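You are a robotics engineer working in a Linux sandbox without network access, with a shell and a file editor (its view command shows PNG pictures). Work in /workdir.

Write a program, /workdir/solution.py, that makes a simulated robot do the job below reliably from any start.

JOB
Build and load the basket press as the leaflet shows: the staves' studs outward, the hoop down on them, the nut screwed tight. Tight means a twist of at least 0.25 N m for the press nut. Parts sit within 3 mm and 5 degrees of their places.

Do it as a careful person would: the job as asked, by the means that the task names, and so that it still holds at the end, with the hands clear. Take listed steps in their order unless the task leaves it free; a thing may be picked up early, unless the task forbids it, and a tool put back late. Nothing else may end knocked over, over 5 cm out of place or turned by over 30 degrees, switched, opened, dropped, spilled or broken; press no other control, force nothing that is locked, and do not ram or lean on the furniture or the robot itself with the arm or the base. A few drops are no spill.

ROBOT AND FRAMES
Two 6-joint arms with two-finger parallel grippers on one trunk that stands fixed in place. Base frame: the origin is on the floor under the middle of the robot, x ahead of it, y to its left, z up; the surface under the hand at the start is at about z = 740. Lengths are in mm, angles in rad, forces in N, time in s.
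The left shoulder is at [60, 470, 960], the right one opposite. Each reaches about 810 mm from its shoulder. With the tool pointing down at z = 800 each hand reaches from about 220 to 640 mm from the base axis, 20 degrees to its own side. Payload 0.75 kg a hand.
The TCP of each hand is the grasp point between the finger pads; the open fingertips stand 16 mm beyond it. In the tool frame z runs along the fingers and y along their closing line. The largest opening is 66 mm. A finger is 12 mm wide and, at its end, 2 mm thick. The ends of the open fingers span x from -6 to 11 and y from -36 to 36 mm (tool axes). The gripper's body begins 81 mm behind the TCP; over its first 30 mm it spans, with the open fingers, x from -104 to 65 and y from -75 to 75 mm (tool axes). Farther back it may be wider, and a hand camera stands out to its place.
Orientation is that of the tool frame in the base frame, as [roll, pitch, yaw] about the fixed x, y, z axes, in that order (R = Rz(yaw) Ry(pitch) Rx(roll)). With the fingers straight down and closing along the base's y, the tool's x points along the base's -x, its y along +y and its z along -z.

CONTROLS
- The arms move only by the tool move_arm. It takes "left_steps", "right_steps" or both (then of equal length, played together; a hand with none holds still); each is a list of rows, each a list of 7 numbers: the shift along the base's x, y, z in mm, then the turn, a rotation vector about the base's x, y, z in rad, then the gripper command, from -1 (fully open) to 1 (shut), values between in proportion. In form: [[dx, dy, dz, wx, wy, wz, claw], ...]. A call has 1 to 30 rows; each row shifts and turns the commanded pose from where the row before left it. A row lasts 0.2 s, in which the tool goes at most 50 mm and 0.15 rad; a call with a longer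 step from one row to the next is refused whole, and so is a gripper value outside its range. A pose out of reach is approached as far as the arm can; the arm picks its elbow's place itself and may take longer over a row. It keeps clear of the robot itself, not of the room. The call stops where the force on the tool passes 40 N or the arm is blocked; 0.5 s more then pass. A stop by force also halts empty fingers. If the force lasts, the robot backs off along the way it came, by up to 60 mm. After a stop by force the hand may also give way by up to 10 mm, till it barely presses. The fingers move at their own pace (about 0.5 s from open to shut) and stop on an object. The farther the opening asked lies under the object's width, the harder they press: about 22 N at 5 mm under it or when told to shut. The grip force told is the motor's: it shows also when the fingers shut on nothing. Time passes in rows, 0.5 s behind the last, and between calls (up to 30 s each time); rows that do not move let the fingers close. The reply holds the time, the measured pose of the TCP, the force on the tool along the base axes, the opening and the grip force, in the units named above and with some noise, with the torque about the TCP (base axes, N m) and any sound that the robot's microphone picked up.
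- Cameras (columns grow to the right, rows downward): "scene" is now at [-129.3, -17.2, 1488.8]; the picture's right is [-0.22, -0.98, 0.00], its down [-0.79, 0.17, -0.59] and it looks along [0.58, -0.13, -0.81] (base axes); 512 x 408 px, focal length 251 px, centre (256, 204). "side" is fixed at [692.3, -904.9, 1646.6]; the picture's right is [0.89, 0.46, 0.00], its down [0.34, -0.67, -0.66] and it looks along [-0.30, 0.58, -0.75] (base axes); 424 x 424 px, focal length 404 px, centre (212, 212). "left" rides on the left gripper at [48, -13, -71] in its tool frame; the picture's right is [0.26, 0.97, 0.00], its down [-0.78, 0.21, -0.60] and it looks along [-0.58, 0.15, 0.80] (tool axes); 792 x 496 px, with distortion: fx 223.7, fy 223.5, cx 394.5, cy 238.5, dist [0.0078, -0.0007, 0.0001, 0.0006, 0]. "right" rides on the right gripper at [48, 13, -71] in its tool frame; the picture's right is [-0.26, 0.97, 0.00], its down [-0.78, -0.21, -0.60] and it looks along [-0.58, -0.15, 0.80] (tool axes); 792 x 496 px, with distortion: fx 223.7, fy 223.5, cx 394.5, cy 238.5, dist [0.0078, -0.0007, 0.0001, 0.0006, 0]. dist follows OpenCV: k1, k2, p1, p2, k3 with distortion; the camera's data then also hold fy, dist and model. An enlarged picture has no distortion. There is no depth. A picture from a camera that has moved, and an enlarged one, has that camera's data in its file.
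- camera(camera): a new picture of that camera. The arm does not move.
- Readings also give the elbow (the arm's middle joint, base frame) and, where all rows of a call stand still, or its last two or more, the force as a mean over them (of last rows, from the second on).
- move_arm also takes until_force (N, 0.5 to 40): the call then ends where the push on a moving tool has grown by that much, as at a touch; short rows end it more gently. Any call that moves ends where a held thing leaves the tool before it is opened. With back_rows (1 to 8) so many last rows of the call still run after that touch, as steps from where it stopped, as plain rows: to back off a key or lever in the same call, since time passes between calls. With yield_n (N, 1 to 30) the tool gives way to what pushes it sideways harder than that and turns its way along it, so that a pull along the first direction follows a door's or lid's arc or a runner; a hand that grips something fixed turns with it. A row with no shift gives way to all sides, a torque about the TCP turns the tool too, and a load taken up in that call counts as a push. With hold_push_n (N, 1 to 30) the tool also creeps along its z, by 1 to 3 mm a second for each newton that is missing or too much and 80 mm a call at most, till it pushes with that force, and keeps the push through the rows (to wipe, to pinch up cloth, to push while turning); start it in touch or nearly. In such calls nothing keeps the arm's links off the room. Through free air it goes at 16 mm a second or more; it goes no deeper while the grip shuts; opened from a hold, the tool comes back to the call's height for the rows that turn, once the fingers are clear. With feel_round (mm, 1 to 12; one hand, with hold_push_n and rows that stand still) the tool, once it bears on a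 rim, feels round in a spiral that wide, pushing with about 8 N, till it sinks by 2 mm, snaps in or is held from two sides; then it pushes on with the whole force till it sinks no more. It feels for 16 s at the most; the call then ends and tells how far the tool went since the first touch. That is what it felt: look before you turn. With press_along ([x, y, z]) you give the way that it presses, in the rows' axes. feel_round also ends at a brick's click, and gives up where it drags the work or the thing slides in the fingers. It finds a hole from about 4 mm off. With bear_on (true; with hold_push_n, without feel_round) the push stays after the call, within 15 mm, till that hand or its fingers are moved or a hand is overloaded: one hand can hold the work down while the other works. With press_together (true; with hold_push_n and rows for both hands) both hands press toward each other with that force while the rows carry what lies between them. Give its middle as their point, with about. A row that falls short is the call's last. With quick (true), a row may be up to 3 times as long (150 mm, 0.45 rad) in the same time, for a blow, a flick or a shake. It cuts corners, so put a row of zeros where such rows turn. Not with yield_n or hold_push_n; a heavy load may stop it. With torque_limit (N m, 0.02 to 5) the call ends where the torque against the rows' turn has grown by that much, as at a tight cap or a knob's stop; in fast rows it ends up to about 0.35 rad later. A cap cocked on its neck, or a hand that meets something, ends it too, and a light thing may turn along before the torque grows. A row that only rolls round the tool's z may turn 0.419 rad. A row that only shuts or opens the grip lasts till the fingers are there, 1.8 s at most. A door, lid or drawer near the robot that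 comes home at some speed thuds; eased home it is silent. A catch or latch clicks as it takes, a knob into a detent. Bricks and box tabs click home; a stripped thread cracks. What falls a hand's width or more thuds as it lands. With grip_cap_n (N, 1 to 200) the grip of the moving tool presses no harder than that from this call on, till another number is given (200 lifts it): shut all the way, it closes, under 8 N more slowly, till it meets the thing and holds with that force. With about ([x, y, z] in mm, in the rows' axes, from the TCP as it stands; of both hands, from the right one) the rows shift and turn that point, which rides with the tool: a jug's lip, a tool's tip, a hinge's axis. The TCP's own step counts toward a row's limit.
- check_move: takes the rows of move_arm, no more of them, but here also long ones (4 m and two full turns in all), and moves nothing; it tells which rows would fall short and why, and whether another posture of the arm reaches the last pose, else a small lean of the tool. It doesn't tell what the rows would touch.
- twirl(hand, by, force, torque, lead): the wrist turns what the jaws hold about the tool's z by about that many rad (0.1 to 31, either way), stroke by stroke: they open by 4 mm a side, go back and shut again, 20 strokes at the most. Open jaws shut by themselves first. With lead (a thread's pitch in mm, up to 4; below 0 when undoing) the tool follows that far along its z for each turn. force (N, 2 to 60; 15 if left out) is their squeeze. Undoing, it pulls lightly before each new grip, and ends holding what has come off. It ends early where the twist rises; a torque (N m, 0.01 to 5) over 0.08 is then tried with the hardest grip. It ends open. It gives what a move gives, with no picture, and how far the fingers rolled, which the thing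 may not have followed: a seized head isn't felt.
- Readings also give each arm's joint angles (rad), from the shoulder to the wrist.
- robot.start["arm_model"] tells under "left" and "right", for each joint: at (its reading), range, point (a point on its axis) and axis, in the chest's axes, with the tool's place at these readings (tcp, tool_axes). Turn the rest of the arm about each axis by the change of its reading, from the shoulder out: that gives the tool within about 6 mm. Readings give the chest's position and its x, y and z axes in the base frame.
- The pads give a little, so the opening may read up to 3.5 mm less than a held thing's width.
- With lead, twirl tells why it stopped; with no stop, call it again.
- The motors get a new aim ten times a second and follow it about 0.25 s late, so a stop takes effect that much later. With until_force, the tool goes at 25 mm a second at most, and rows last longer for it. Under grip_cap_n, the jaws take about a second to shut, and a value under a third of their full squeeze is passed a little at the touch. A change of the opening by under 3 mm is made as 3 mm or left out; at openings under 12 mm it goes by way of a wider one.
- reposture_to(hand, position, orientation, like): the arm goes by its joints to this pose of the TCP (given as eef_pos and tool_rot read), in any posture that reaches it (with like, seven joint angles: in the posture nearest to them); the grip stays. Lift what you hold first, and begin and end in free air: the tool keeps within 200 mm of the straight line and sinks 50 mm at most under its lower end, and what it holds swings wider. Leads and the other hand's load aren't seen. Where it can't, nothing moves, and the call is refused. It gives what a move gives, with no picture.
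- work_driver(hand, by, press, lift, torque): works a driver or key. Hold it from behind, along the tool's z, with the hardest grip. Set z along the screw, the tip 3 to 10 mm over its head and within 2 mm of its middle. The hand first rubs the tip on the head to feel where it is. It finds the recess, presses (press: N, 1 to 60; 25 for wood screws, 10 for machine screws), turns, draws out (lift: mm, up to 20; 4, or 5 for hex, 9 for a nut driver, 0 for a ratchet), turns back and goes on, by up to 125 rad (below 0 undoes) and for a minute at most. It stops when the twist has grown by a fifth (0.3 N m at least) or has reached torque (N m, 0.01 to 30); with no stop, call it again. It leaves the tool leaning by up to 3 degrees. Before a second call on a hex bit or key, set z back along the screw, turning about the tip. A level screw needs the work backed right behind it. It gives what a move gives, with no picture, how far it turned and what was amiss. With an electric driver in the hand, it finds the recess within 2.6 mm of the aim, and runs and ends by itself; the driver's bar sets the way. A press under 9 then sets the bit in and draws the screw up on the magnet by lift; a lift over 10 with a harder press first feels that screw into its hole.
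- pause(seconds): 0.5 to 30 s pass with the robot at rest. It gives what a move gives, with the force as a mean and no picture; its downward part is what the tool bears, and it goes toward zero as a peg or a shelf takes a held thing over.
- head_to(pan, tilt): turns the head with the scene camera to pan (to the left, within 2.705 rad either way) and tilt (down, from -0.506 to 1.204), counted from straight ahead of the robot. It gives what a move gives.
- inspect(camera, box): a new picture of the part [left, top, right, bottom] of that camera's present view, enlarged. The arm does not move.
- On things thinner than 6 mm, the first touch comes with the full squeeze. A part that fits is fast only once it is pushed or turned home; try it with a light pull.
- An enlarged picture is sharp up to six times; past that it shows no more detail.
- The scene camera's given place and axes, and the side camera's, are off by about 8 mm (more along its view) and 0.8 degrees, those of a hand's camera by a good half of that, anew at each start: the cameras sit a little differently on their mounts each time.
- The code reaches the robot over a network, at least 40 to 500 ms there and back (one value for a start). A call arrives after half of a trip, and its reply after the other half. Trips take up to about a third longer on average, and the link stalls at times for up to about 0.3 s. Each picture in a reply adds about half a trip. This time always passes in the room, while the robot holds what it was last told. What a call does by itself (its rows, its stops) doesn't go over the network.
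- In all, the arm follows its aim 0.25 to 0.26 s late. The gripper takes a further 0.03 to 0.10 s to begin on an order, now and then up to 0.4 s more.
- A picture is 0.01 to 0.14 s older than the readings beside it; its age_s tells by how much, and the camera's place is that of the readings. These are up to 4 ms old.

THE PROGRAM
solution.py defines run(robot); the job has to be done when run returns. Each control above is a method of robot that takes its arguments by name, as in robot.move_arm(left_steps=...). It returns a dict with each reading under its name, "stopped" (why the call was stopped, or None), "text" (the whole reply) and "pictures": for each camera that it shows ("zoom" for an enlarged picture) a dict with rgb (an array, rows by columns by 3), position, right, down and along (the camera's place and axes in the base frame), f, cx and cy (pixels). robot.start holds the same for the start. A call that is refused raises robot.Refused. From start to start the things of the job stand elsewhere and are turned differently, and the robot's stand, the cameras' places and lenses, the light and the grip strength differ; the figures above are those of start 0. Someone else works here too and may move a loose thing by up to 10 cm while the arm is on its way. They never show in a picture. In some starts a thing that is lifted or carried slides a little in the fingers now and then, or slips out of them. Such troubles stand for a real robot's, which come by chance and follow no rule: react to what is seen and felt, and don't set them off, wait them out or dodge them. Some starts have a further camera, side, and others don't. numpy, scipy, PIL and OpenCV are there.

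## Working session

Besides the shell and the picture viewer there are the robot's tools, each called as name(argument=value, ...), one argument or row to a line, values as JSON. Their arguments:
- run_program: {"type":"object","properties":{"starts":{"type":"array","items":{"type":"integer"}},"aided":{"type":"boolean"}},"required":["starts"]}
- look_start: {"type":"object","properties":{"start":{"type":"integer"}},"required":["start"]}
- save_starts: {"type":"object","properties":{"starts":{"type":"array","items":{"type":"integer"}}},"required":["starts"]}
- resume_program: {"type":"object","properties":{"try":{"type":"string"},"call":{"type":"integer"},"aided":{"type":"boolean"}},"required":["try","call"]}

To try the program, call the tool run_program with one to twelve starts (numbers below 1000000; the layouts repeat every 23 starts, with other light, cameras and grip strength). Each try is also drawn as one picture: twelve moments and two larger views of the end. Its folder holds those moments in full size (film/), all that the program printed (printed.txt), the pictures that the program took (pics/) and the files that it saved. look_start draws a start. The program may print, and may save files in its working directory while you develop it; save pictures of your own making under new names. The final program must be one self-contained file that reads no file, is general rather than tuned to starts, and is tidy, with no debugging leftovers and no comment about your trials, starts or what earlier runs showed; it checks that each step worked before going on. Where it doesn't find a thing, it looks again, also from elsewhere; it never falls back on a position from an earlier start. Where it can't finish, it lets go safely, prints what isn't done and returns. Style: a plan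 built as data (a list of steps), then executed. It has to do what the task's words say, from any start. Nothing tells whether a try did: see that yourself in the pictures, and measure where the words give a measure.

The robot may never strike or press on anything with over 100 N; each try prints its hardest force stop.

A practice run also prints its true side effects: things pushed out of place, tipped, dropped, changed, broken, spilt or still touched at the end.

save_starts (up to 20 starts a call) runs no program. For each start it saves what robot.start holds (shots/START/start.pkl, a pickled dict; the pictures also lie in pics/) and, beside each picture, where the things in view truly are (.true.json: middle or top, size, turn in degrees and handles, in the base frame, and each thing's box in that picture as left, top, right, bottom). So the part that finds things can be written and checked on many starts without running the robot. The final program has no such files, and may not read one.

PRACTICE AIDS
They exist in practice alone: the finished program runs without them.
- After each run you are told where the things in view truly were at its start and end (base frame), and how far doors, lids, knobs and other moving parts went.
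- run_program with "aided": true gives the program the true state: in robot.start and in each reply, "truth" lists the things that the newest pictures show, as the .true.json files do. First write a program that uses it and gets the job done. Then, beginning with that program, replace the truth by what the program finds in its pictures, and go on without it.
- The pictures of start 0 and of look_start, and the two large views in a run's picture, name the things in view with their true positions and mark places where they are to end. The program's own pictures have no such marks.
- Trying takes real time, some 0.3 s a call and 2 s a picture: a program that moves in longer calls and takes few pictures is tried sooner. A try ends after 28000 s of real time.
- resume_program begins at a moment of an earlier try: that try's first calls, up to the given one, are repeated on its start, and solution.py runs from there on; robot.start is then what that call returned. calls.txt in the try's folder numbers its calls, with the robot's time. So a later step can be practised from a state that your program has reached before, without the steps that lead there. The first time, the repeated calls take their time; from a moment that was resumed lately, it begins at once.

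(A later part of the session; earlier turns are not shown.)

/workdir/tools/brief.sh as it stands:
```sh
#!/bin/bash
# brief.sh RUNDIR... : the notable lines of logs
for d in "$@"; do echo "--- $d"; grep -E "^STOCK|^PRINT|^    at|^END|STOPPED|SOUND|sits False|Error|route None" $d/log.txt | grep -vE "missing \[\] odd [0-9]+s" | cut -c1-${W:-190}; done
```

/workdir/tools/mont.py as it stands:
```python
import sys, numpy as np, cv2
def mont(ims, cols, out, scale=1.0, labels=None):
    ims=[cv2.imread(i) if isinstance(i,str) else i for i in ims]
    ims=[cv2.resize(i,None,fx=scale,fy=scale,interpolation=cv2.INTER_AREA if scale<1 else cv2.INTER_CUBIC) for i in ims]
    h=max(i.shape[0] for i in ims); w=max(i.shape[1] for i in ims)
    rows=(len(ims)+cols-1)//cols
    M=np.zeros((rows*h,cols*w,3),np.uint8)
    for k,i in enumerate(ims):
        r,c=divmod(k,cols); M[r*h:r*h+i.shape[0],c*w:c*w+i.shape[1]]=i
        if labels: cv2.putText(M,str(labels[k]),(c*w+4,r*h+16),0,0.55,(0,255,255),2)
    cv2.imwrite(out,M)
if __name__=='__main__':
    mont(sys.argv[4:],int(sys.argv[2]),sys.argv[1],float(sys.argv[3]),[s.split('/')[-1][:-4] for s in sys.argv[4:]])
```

run_program(
  starts=[28,24,27,29],
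)

```text
start 28: the program ran to its end; ended at 1203 s after 622 calls; force stops 3, the hardest at 55 N; side effects: none; picture: runs/018_start28/film.png
truly, at the start (base frame, mm): oak stave middle [517.0, 59.0, 792.0], turned -14.0 degrees; oak stave middle [641.0, 70.0, 792.0], turned -61.0 degrees; oak stave middle [364.0, 219.0, 792.0], turned 129.0 degrees; oak stave middle [432.0, 77.0, 792.0], turned 24.0 degrees; oak stave middle [641.0, 156.0, 792.0], turned 97.0 degrees; oak stave middle [457.0, 426.0, 792.0], turned 97.0 degrees; oak stave middle [633.0, 255.0, 792.0], turned -66.0 degrees; oak stave middle [311.0, 55.0, 792.0], turned -108.0 degrees; iron hoop middle [534.0, -230.0, 748.0], turned 71.0 degrees; pomace parcel middle [268.0, -99.0, 780.0], turned 99.0 degrees; half board middle [286.0, -231.0, 753.0], turned -34.0 degrees; press block middle [357.0, -571.0, 753.0], turned 177.0 degrees; pomace parcel middle [283.0, 246.0, 780.0], turned -61.0 degrees; half board middle [381.0, -396.0, 753.0], turned 103.0 degrees; press block middle [604.0, -442.0, 753.0], turned 108.0 degrees; press nut middle [292.0, 133.0, 756.0], turned -70.0 degrees
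truly, at the end (base frame, mm): oak stave middle [372.0, -50.0, 842.0], turned -90.0 degrees; oak stave middle [430.0, -110.0, 842.0], turned 0.0 degrees; oak stave middle [472.0, -92.0, 842.0], turned 45.0 degrees; oak stave middle [489.0, -50.0, 842.0], turned 90.0 degrees; oak stave middle [388.0, -92.0, 842.0], turned -46.0 degrees; oak stave middle [430.0, 9.0, 842.0], turned 180.0 degrees; oak stave middle [389.0, -9.0, 842.0], turned -135.0 degrees; oak stave middle [472.0, -9.0, 842.0], turned 135.0 degrees; iron hoop middle [433.0, -52.0, 872.0], turned 88.0 degrees; pomace parcel middle [458.0, -51.0, 830.0], turned -91.0 degrees; half board middle [286.0, -231.0, 753.0], turned -34.0 degrees; press block middle [357.0, -571.0, 753.0], turned 177.0 degrees; pomace parcel middle [405.0, -50.0, 830.0], turned 90.0 degrees; half board middle [354.0, -425.0, 756.0], turned 75.0 degrees; press block middle [604.0, -442.0, 753.0], turned 108.0 degrees; press nut middle [292.0, 133.0, 756.0], turned -70.0 degrees
Trouble: row 1 steps farther than a row can; nothing moved
Trouble: the right arm was stopped on its way: stopped in row 21 (right hand): the force o
Trouble: the right arm was stopped on its way: stopped in row 5 (right hand): the force on
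Trouble: the right arm was stopped on its way: stopped in row 8 (right hand): the held thi
Trouble: row 1 steps farther than a row can; nothing moved
Trouble: row 1 steps farther than a row can; nothing moved
Not done: lay in the half boards; lay on the blocks; set the nut on the spindle; screw the nut tight
Trouble: row 1 steps farther than a row can; nothing moved
Trouble: row 1 steps farther than a row can; nothing moved

start 24: the program ran to its end; ended at 1548 s after 856 calls; force stops 0; side effects: none; picture: runs/018_start24/film.png
truly, at the start (base frame, mm): oak stave middle [272.0, 119.0, 792.0], turned 15.0 degrees; oak stave middle [280.0, -139.0, 792.0], turned 132.0 degrees; oak stave middle [336.0, 59.0, 792.0], turned 136.0 degrees; oak stave middle [387.0, -309.0, 792.0], turned 169.0 degrees; oak stave middle [214.0, 123.0, 792.0], turned 169.0 degrees; oak stave middle [564.0, 208.0, 792.0], turned -133.0 degrees; oak stave middle [523.0, -47.0, 792.0], turned -25.0 degrees; oak stave middle [535.0, 47.0, 792.0], turned -98.0 degrees; iron hoop middle [438.0, -444.0, 748.0], turned 104.0 degrees; pomace parcel middle [435.0, -88.0, 780.0], turned -174.0 degrees; half board middle [235.0, -314.0, 753.0], turned -169.0 degrees; press block middle [260.0, -492.0, 753.0], turned -64.0 degrees; pomace parcel middle [290.0, 269.0, 780.0], turned -14.0 degrees; half board middle [493.0, -655.0, 753.0], turned -133.0 degrees; press block middle [242.0, -711.0, 753.0], turned -17.0 degrees; press nut middle [235.0, -53.0, 756.0], turned 75.0 degrees
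truly, at the end (base frame, mm): oak stave middle [422.0, -243.0, 842.0], turned 45.0 degrees; oak stave middle [441.0, -200.0, 842.0], turned 90.0 degrees; oak stave middle [380.0, -140.0, 842.0], turned -180.0 degrees; oak stave middle [423.0, -157.0, 842.0], turned 135.0 degrees; oak stave middle [338.0, -242.0, 842.0], turned -45.0 degrees; oak stave middle [338.0, -158.0, 842.0], turned -135.0 degrees; oak stave middle [380.0, -259.0, 842.0], turned 0.0 degrees; oak stave middle [321.0, -200.0, 842.0], turned -90.0 degrees; iron hoop middle [382.0, -200.0, 872.0], turned 90.0 degrees; pomace parcel middle [409.0, -200.0, 830.0], turned -91.0 degrees; half board middle [355.0, -201.0, 883.0], turned 91.0 degrees; press block middle [381.0, -221.0, 895.0], turned -89.0 degrees; pomace parcel middle [353.0, -201.0, 830.0], turned 89.0 degrees; half board middle [409.0, -200.0, 883.0], turned -90.0 degrees; press block middle [383.0, -178.0, 895.0], turned -92.0 degrees; press nut middle [380.0, -200.0, 924.0], turned 4.0 degrees
The press is built and the nut is tight.

start 27: the program ran to its end; ended at 2696 s after 1104 calls; force stops 0; side effects: none; picture: runs/018_start27/film.png
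truly, at the start (base frame, mm): oak stave middle [555.0, 30.0, 792.0], turned -64.0 degrees; oak stave middle [414.0, -272.0, 792.0], turned -86.0 degrees; oak stave middle [538.0, -91.0, 792.0], turned -174.0 degrees; oak stave middle [269.0, 245.0, 792.0], turned -174.0 degrees; oak stave middle [330.0, -55.0, 799.0], turned 64.0 degrees; oak stave middle [268.0, 36.0, 792.0], turned 170.0 degrees; oak stave middle [555.0, 248.0, 792.0], turned -59.0 degrees; oak stave middle [482.0, -265.0, 792.0], turned -47.0 degrees; iron hoop middle [437.0, -461.0, 748.0], turned -88.0 degrees; pomace parcel middle [455.0, -40.0, 780.0], turned 148.0 degrees; half board middle [258.0, -217.0, 753.0], turned 56.0 degrees; press block middle [460.0, -648.0, 753.0], turned -52.0 degrees; pomace parcel middle [330.0, 221.0, 780.0], turned -102.0 degrees; half board middle [283.0, -376.0, 753.0], turned -116.0 degrees; press block middle [238.0, -484.0, 753.0], turned 48.0 degrees; press nut middle [239.0, 126.0, 756.0], turned 1.0 degrees
truly, at the end (base frame, mm): oak stave middle [320.0, -150.0, 842.0], turned -90.0 degrees; oak stave middle [380.0, -91.0, 842.0], turned 180.0 degrees; oak stave middle [422.0, -192.0, 842.0], turned 45.0 degrees; oak stave middle [338.0, -108.0, 842.0], turned -135.0 degrees; oak stave middle [330.0, -55.0, 799.0], turned 64.0 degrees; oak stave middle [439.0, -150.0, 842.0], turned 90.0 degrees; oak stave middle [380.0, -210.0, 842.0], turned -1.0 degrees; oak stave middle [422.0, -108.0, 842.0], turned 135.0 degrees; iron hoop middle [437.0, -461.0, 748.0], turned -88.0 degrees; pomace parcel middle [408.0, -149.0, 830.0], turned -90.0 degrees; half board middle [258.0, -217.0, 753.0], turned 56.0 degrees; press block middle [460.0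, -648.0, 753.0], turned -52.0 degrees; pomace parcel middle [352.0, -150.0, 830.0], turned 90.0 degrees; half board middle [283.0, -376.0, 753.0], turned -116.0 degrees; press block middle [238.0, -484.0, 753.0], turned 48.0 degrees; press nut middle [239.0, 126.0, 756.0], turned 1.0 degrees
Trouble: no stave can be reached
Trouble: no stave can be reached
Trouble: no stave can be reached
Trouble: no stave can be reached
Trouble: no stave can be reached
Trouble: no stave can be reached
Not done: stand the staves in their slots, studs outward; lower the hoop onto the studs; lay in the

start 29: the program ran to its end; ended at 393 s after 178 calls; force stops 0; side effects: bp pulp is still touched; picture: runs/018_start29/film.png
truly, at the start (base frame, mm): oak stave middle [604.0, 101.0, 792.0], turned -113.0 degrees; oak stave middle [575.0, -106.0, 792.0], turned 119.0 degrees; oak stave middle [602.0, 299.0, 792.0], turned 23.0 degrees; oak stave middle [585.0, 157.0, 792.0], turned 156.0 degrees; oak stave middle [521.0, -22.0, 792.0], turned -165.0 degrees; oak stave middle [358.0, 74.0, 792.0], turned -165.0 degrees; oak stave middle [345.0, 134.0, 792.0], turned -134.0 degrees; oak stave middle [614.0, -173.0, 747.0], turned -107.0 degrees; iron hoop middle [510.0, -323.0, 748.0], turned -77.0 degrees; pomace parcel middle [336.0, -6.0, 780.0], turned 85.0 degrees; half board middle [365.0, -305.0, 753.0], turned -84.0 degrees; press block middle [254.0, -431.0, 753.0], turned -38.0 degrees; pomace parcel middle [348.0, 245.0, 780.0], turned 73.0 degrees; half board middle [345.0, -471.0, 753.0], turned -110.0 degrees; press block middle [582.0, -624.0, 753.0], turned 65.0 degrees; press nut middle [289.0, -241.0, 756.0], turned -87.0 degrees
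truly, at the end (base frame, mm): oak stave middle [604.0, 101.0, 792.0], turned -113.0 degrees; oak stave middle [575.0, -106.0, 792.0], turned 119.0 degrees; oak stave middle [602.0, 299.0, 792.0], turned 23.0 degrees; oak stave middle [585.0, 157.0, 792.0], turned 156.0 degrees; oak stave middle [521.0, -22.0, 792.0], turned -165.0 degrees; oak stave middle [358.0, 74.0, 792.0], turned -165.0 degrees; oak stave middle [345.0, 134.0, 792.0], turned -134.0 degrees; oak stave middle [614.0, -173.0, 747.0], turned -107.0 degrees; iron hoop middle [510.0, -323.0, 748.0], turned -77.0 degrees; pomace parcel middle [459.0, -149.0, 830.0], turned -89.0 degrees; half board middle [365.0, -305.0, 753.0], turned -84.0 degrees; press block middle [254.0, -431.0, 753.0], turned -38.0 degrees; pomace parcel middle [236.0, 400.0, 1090.0], turned 178.0 degrees; half board middle [345.0, -471.0, 753.0], turned -110.0 degrees; press block middle [582.0, -624.0, 753.0], turned 65.0 degrees; press nut middle [289.0, -241.0, 756.0], turned -87.0 degrees
Trouble: row 1 steps farther than a row can; nothing moved
Trouble: row 1 steps farther than a row can; nothing moved
Trouble: row 1 steps farther than a row can; nothing moved
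Trouble: row 1 steps farther than a row can; nothing moved
Trouble: row 1 steps farther than a row can; nothing moved
Trouble: row 1 steps farther than a row can; nothing moved
Not done: load the parcels; stand the staves in their slots, studs outward; lower the hoop onto the 
Trouble: row 1 steps farther than a row can; nothing moved
Trouble: row 1 steps farther than a row can; nothing moved
```

```bash
cd /workdir/runs; W=230 ../tools/brief.sh 018_start2[4789] | head -70; awk '/== .* parcel . left/{f=1} f' 018_start29/log.txt | head -14 | cut -c1-200
```

```text
--- 018_start24
   STOPPED 837 stopped in row 13 (right hand): the torque grew by the amount asked; the commanded pose is now the measured one
PRINT The press is built and the nut is tight.
END 856 calls t=1548 real 986
--- 018_start27
STOCK 1 9 views missing ['stave'] odd block[ 469. -655.  735.]~block[ 11.   3.  -5.  -0.  -0. 180.] 49s
STOCK 2 17 views missing ['stave'] odd 46s
STOCK 3 25 views missing ['stave'] odd 67s
PRINT Trouble: no stave can be reached
    at choose < fill < attempt
STOCK 4 9 views missing ['stave'] odd 25s
STOCK 5 17 views missing ['stave'] odd 35s
STOCK 6 25 views missing ['stave'] odd 52s
PRINT Trouble: no stave can be reached
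    at choose < fill < attempt
STOCK 7 9 views missing ['stave'] odd 25s
STOCK 8 17 views missing ['stave'] odd 37s
STOCK 9 25 views missing ['stave'] odd 53s
PRINT Trouble: no stave can be reached
    at choose < fill < attempt
STOCK 10 9 views missing ['stave'] odd 23s
STOCK 11 17 views missing ['stave'] odd 39s
STOCK 12 25 views missing ['stave'] odd 49s
PRINT Trouble: no stave can be reached
    at choose < fill < attempt
STOCK 13 9 views missing ['stave'] odd 23s
STOCK 14 17 views missing ['stave'] odd 36s
STOCK 15 25 views missing ['stave'] odd 53s
PRINT Trouble: no stave can be reached
    at choose < fill < attempt
STOCK 16 9 views missing ['stave'] odd 25s
STOCK 17 17 views missing ['stave'] odd 36s
STOCK 18 25 views missing ['stave'] odd 51s
PRINT Trouble: no stave can be reached
    at choose < fill < attempt
PRINT Not done: stand the staves in their slots, studs outward; lower the hoop onto the studs; lay in the half boards; lay on the blocks; set the nut on the spindle; screw the nut tight
END 1104 calls t=2696 real 2070
--- 018_start28
STOCK 1 9 views missing ['block'] odd 41s
   STOPPED 602 stopped in row 3 (right hand): the force on the tool passed its limit at 55 N (the readings are from after the stop); the commanded pose is now the measured one
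PRINT Trouble: row 1 steps farther than a row can; nothing moved
    at play < glide < settle < insert < fill < attempt
   STOPPED 608 stopped in row 21 (right hand): the force on the tool passed its limit at 48 N (the readings are from after the stop); the commanded pose is now the measured one
PRINT Trouble: the right arm was stopped on its way: stopped in row 21 (right hand): the force on the tool passed its limit at 48 N (the readings are from after the stop); the commanded pose is now the measured one
    at sweep < travel < set_down < let_go < attempt
   STOPPED 610 stopped in row 5 (right hand): the force on the tool passed its limit at 40 N (the readings are from after the stop); the commanded pose is now the measured one
PRINT Trouble: the right arm was stopped on its way: stopped in row 5 (right hand): the force on the tool passed its limit at 40 N (the readings are from after the stop); the commanded pose is now the measured one
    at sweep < travel < set_down < let_go < attempt
   STOPPED 612 stopped in row 8 (right hand): the held thing left the tool; the commanded pose is now the measured one
PRINT Trouble: the right arm was stopped on its way: stopped in row 8 (right hand): the held thing left the tool; the commanded pose is now the measured one
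    at sweep < travel < set_down < let_go < attempt
PRINT Trouble: row 1 steps farther than a row can; nothing moved
    at play < glide < let_go < attempt
PRINT Trouble: row 1 steps farther than a row can; nothing moved
    at play < glide < let_go < attempt
PRINT Not done: lay in the half boards; lay on the blocks; set the nut on the spindle; screw the nut tight
PRINT Trouble: row 1 steps farther than a row can; nothing moved
    at play < glide < let_go < withdraw
PRINT Trouble: row 1 steps farther than a row can; nothing moved
    at play < glide < let_go < withdraw
END 617 calls t=1203 real 818
--- 018_start29
PRINT Trouble: row 1 steps farther than a row can; nothing moved
    at play < glide < insert < fill < attempt
PRINT Trouble: row 1 steps farther than a row can; nothing moved
    at play < glide < let_go < attempt
PRINT Trouble: row 1 steps farther than a row can; nothing moved
    at play < glide < let_go < attempt
PRINT Trouble: row 1 steps farther than a row can; nothing moved
    at play < glide < let_go < attempt
== 134 parcel 0 left from [349. 246. 739.] to [ 403. -149.  790.] more 0 cost 2.9 w 36.4 pad [15.  0. 76.] lean 45 swivel 0.00 0.7s
   138 locate 0.65/237 [-0.9 -0.3  0.5 -0.6  0.   0.2]
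      settle False 5 [-0.9 -0.4  0.8  0.2  0.1  0.1]
      grip 146 w 36.7 F [-0.8 -1.   0.2]
   148 in_hand 0.64/210 [-0.5 -0.1 -0.7 -0.6  0.9 -0.8]
   151 gauge 0.61/210 [ 0.1 -0.4  0.3  0.2  0.1 -0. ] | 0.72/476 [ 0.6  0.3  0.1  0.1 -0.  -0.1]
      off [ 3.9 25.3 16.8  1.1 -1.3 -1. ] held [ 1.4  0.6  0.3  0.2 -1.   0.9] w 36.7 F [-1.3  3.4 -0.1]
   158 gauge 0.66/206 [ 0.3  0.   0.1 -0.1  2.   0. ] | 0.72/560 [ 0.4  0.  -0.3  0.2  0.1 -0.1]
      off [ 0.5  1.7 15.5  0.4 -1.2  0.2] held [ 4.1  0.4 -0.4  0.1 -3.   0.9] w 36.7 F [ 0.3 -0.6  6.6]
   160 gauge 0.66/192 [-0.4  0.3  0.2  0.4 -0.3  0.6] | 0.73/578 [ 0.6 -0.  -0.1  0.1  0.1 -0.1]
      off [ 0.7  1.9 15.4  0.3 -1.1 -0.5] held [ 3.3  0.1 -0.2 -0.  -2.7  0.3] w 36.7 F [ 4.  -4.3 -3.7]
      settle False 5 [-0.5 -2.9  2.7  0.3 -0.1 -0. ]
   167 gauge 0.64/201 [ 0.3 -0.3 -0.7 -0.4  2.  -0.4] | 0.73/568 [ 0.7  0.2 -0.1  0.1  0.1 -0.1]
      off [ 0.9  0.6 15.4  0.9 -1.2  1.1] held [ 6.7  0.4 -0.2  0.  -4.7  0.8] w 36.7 F [-2.9  3.   8.1]
```

```bash
cd /workdir/runs; awk '/fill hoop/{f=1} f' 018_start28/log.txt | head -48 | cut -c1-170 | grep -v "gauge 0.[5-9].*| 0.[5-9]"; grep -E "^==|sits" 018_start24/log.txt | tail -12 | cut -c1-150
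```

```text
## 547 fill hoop t=1074
== 547 hoop 0 right from [ 537. -232.  740.] to [433. -52. 864.] more 0 cost 1.0 w 6 pad [-77.   0.  10.] lean 30 swivel 0.00 0.9s
   550 locate 0.87/233 [ 0.3 -0.2 -0.4 -0.3  0.1  0. ]
      grip 556 w 5.4 F [ 0.4 -0.1  6.7]
   558 in_hand 0.86/241 [-0.8 -0.  -0.1 -0.   0.5 -0.6]
      off [ 0.4  2.6 47.8  0.6  0.1  0.7] held [-1.   1.   0.4 -0.2 -0.4  0.7] w 5.4 F [ 0.8  0.3 -0.2]
      off [-1.1 -0.2 19.3 -0.1  0.4 -0. ] held [-0.9  1.1 -0.  -0.3 -0.4  0.8] w 5.4 F [-0.4 -0.2 -1.4]
      off [-0.5 -0.8 11.2 -0.3  0.2 -0.1] held [-0.9  1.3  0.3 -0.6 -0.6  0.7] w 5.4 F [ 1.2 -0.4  0.2]
      off [-0.5  0.1  1.  -0.1  0.1  0.1] held [-1.   1.4  0.4 -0.5 -0.9  0.7] w 5.4 F [-1.6 -0.2  0.3]
      off [ 0.3 -0.4  0.2 -0.5 -0.4 -0.1] held [-0.8  1.1  0.7 -0.7 -1.1  0.8] w 5.4 F [-1.8 -0.5  3.1]
   574 confirm 0.61/1080 [-0.2 -0.8  0.3  0.3 -0.2 -0.1] | 0.78/196 [ 0.2 -0.3  0.1 -0.2 -0.2 -0.1]
      sits True [ 0.2 -0.3  0.   0.   0.  -0.1]
## 574 fill board t=1120
== 574 board 1 right from [ 383. -398.  740.] to [459. -52. 870.] more 0 cost 0.9 w 13.4 pad [ 0.  5. 21.] lean 15 swivel 0.00 0.1s
   576 locate 0.70/184 [ 0.2 -0.5  0.   0.3  0.1  0.1]
      grip 582 w 13.0 F [ 0.5 -0.6  4.5]
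   584 in_hand 0.66/150 [ 0.  -0.6  0.2  0.2 -0.3 -0.5]
   587 gauge 0.20/151 [ 0.2  2.2 -0.8 -0.6 -1.8 -1.3] | 0.36/153 [ 6.3  3.4 -8.9  6.3 -0.3  2.6] | 0.32/216 [ 0.1 -0.1 -0.4  0.1 -0.1 -0.1]
      off [ 6.9 30.2 49.   0.1  6.  -0.8] held [ 0.2  3.6 10.4 -0.6  6.9 -0.3] w 12.6 F [-1.7 -5.3  2. ]
      settle False 5 [-1.4  0.   4.  -0.4 -0.3  0.1]
   594 gauge 0.16/135 [ 2.3  1.2  1.8 -0.1  0.2  0.1] | 0.45/95 [-10.9  11.  -21.1   2.    7.3   0.8] | 0.07/1054 [-0.1  0.2 -0.6  0.1  0.2  0.1]
      off [  9.4 -14.7  36.9   7.4   1.8   0.5] held [ 10.8 -11.   27.9   6.7   9.   -0.2] w 13.0 F [3.4 3.1 4.5]
   596 gauge 0.41/54 [-2.   1.5  1.1 -0.  -2.1  0.6] | 0.39/58 [-2.7 -0.6  2.2  3.6 -2.3  2.1] | 0.09/991 [ 0.2  0.2  0.5 -0.1  0.  -0. ]
      off [ 10.9 -16.2  33.9   5.6   1.7   0.1] held [ 12.2 -12.5  26.8   4.7   9.1  -0.9] w 13.0 F [-3.5 -2.   8.1]
      settle False 5 [-8.9 -9.2 -9.6  1.1  1.1 -2.2]
   STOPPED 602 stopped in row 3 (right hand): the force on the tool passed its limit at 55 N (the readings are from after the stop); the commanded pose is now the measure
   603 gauge 0.14/73 [ 2.   1.4 -0.2 -0.4  1.6  0.8] | 0.78/32 [-13.1   4.2  -3.2  -2.3  -3.8  -3.8] | 0.18/710 [-0.6  0.7 -0.6  0.1  0.1  0. ]
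      off [-15.3 -23.3  38.6  -1.8   0.2  -0.1] held [ 16.9 -24.8  28.4   0.8   6.    2. ] w 12.6 F [-5.3 -4.5  8.3]
   605 gauge 0.78/34 [ 0.6  0.  -0.7 -0.5  0.   0.3] | 0.21/400 [-0.1  0.9 -0.   0.1 -0.1 -0. ]
      off [-16.6 -23.8  39.6  -1.6   1.   -0.8] held [ 16.6 -24.6  29.3   0.8   5.6   1.6] w 12.6 F [-2.7  0.5  7.2]
PRINT Trouble: row 1 steps farther than a row can; nothing moved
    at play < glide < settle < insert < fill < attempt
   STOPPED 608 stopped in row 21 (right hand): the force on the tool passed its limit at 48 N (the readings are from after the stop); the commanded pose is now the measur
PRINT Trouble: the right arm was stopped on its way: stopped in row 21 (right hand): the force on the tool passed its limit at 48 N (the readings are from after the stop)
    at sweep < travel < set_down < let_go < attempt
   STOPPED 610 stopped in row 5 (right hand): the force on the tool passed its limit at 40 N (the readings are from after the stop); the commanded pose is now the measure
PRINT Trouble: the right arm was stopped on its way: stopped in row 5 (right hand): the force on the tool passed its limit at 40 N (the readings are from after the stop);
    at sweep < travel < set_down < let_go < attempt
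   STOPPED 612 stopped in row 8 (right hand): the held thing left the tool; the commanded pose is now the measured one
PRINT Trouble: the right arm was stopped on its way: stopped in row 8 (right hand): the held thing left the tool; the commanded pose is now the measured one
    at sweep < travel < set_down < let_go < attempt
PRINT Trouble: row 1 steps farther than a row can; nothing moved
    at play < glide < let_go < attempt
== 520 hoop 0 right from [ 433. -443.  740.] to [ 375. -199.  864.] more 0 cost 1.1 w 6 pad [77.  0. 10.] lean 30 swivel 0.00 0.9s
      sits True [0.2 1.3 0.  0.  0.  0.2]
== 552 board 1 right from [ 486. -653.  740.] to [ 401. -199.  870.] more 0 cost 0.1 w 13.4 pad [ 0.  5. 21.] lean 1 swivel 0.00 0.1s
      sits True [-0.3 -0.7  0.   0.   0.   0.3]
== 579 board 0 right from [ 231. -313.  740.] to [ 350. -199.  870.] more 0 cost 0.2 w 13.4 pad [ 0.  5. 21.] lean 1 swivel 0.00 0.1s
      sits True [ 0.6 -0.6  0.   0.   0.   0.5]
== 618 block 0 right from [ 236. -710.  739.] to [ 375. -178.  882.] more 0 cost 1.1 w 26 pad [  0. -21.  24.] lean 1 swivel 0.00 0.4s
      sits True [ 0.2 -2.1  0.   0.   0.  -3.4]
== 655 block 1 right from [ 255. -492.  739.] to [ 375. -221.  882.] more 0 cost 1.3 w 26 pad [  0. -21.  24.] lean 1 swivel 0.00 0.2s
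      sits True [ 1.  -0.5  0.   0.   0.   0.9]
== 678 nut 0 right from [231. -51. 740.] to [ 375. -199.  920.] more 0 cost 0.7 w 26 pad [ 0.  0. 16.] lean 1 swivel 0.00 0.8s
      sits True [-0.1 -0.6  0.   0.   0.  -3.2]
```

```bash
cd /workdir/runs/018_start28; python3 ../../tools/mont.py /tmp/m.png 2 1 $(ls o05*confirm.jpg | tail -1) $(ls o05[7-9]*gauge.jpg | tail -3)
```

```text
(no output)
```

View /tmp/m.png

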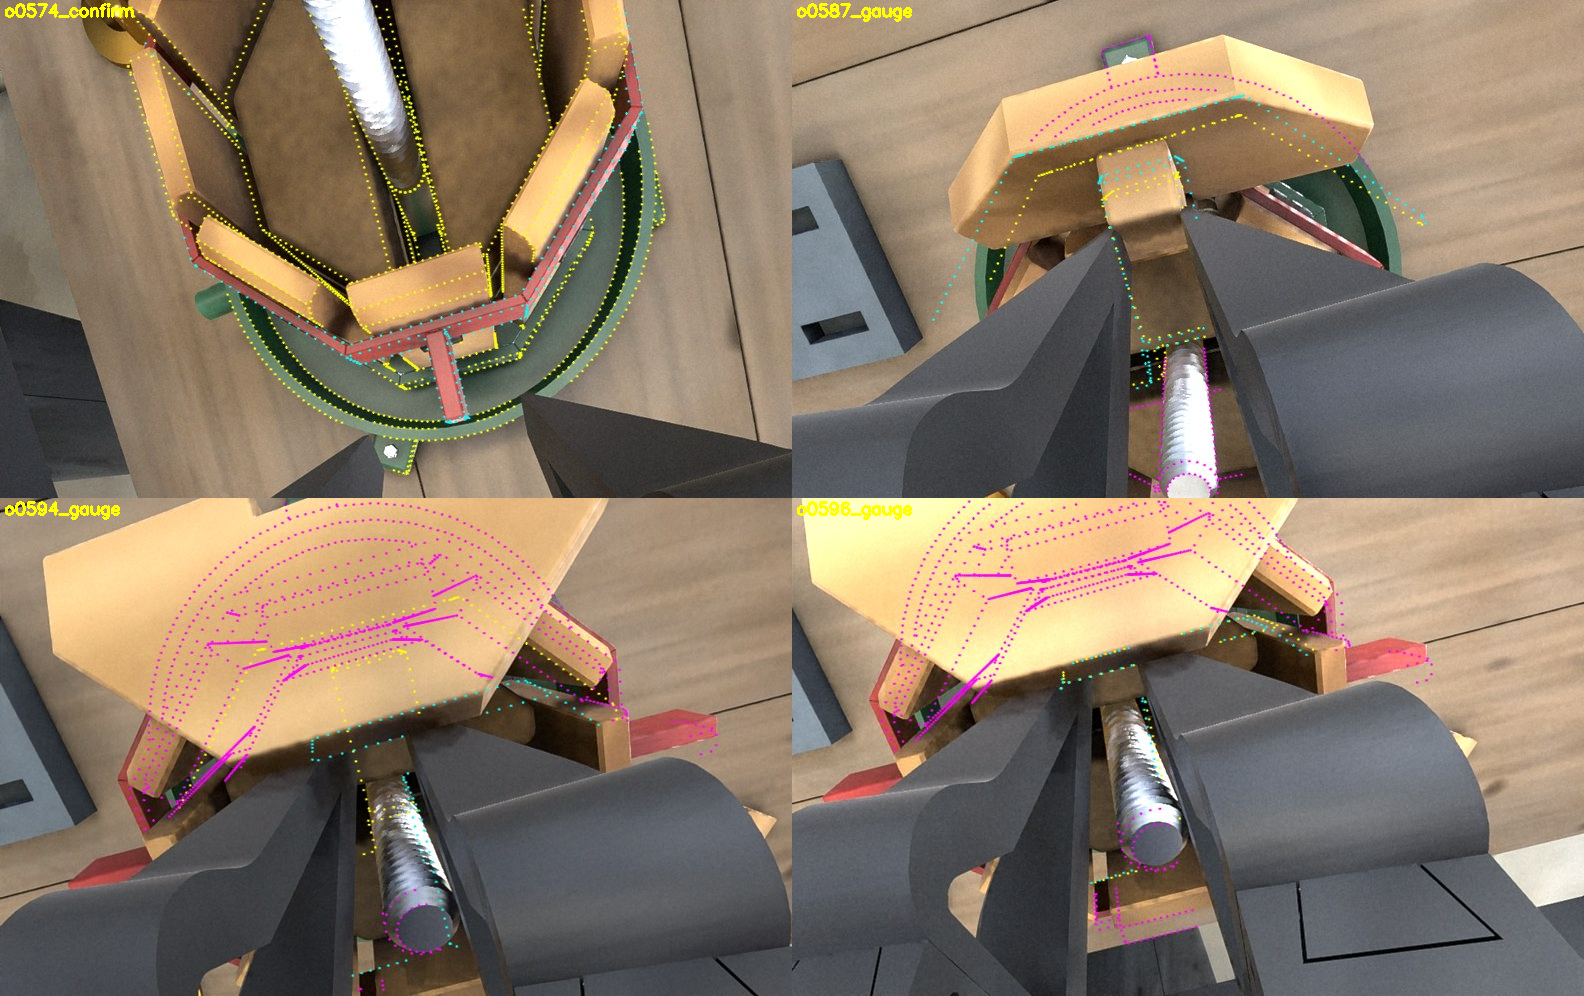

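```bash
cd /workdir && wc -l src/*.py
```

```text
  165 src/1_geo.py
  117 src/2_parts.py
  180 src/3_views.py
  184 src/4_find.py
  206 src/5_arms.py
  107 src/6_rig.py
  214 src/7_plan.py
  126 src/8_survey.py
  294 src/9_job.py
 1593 total
```

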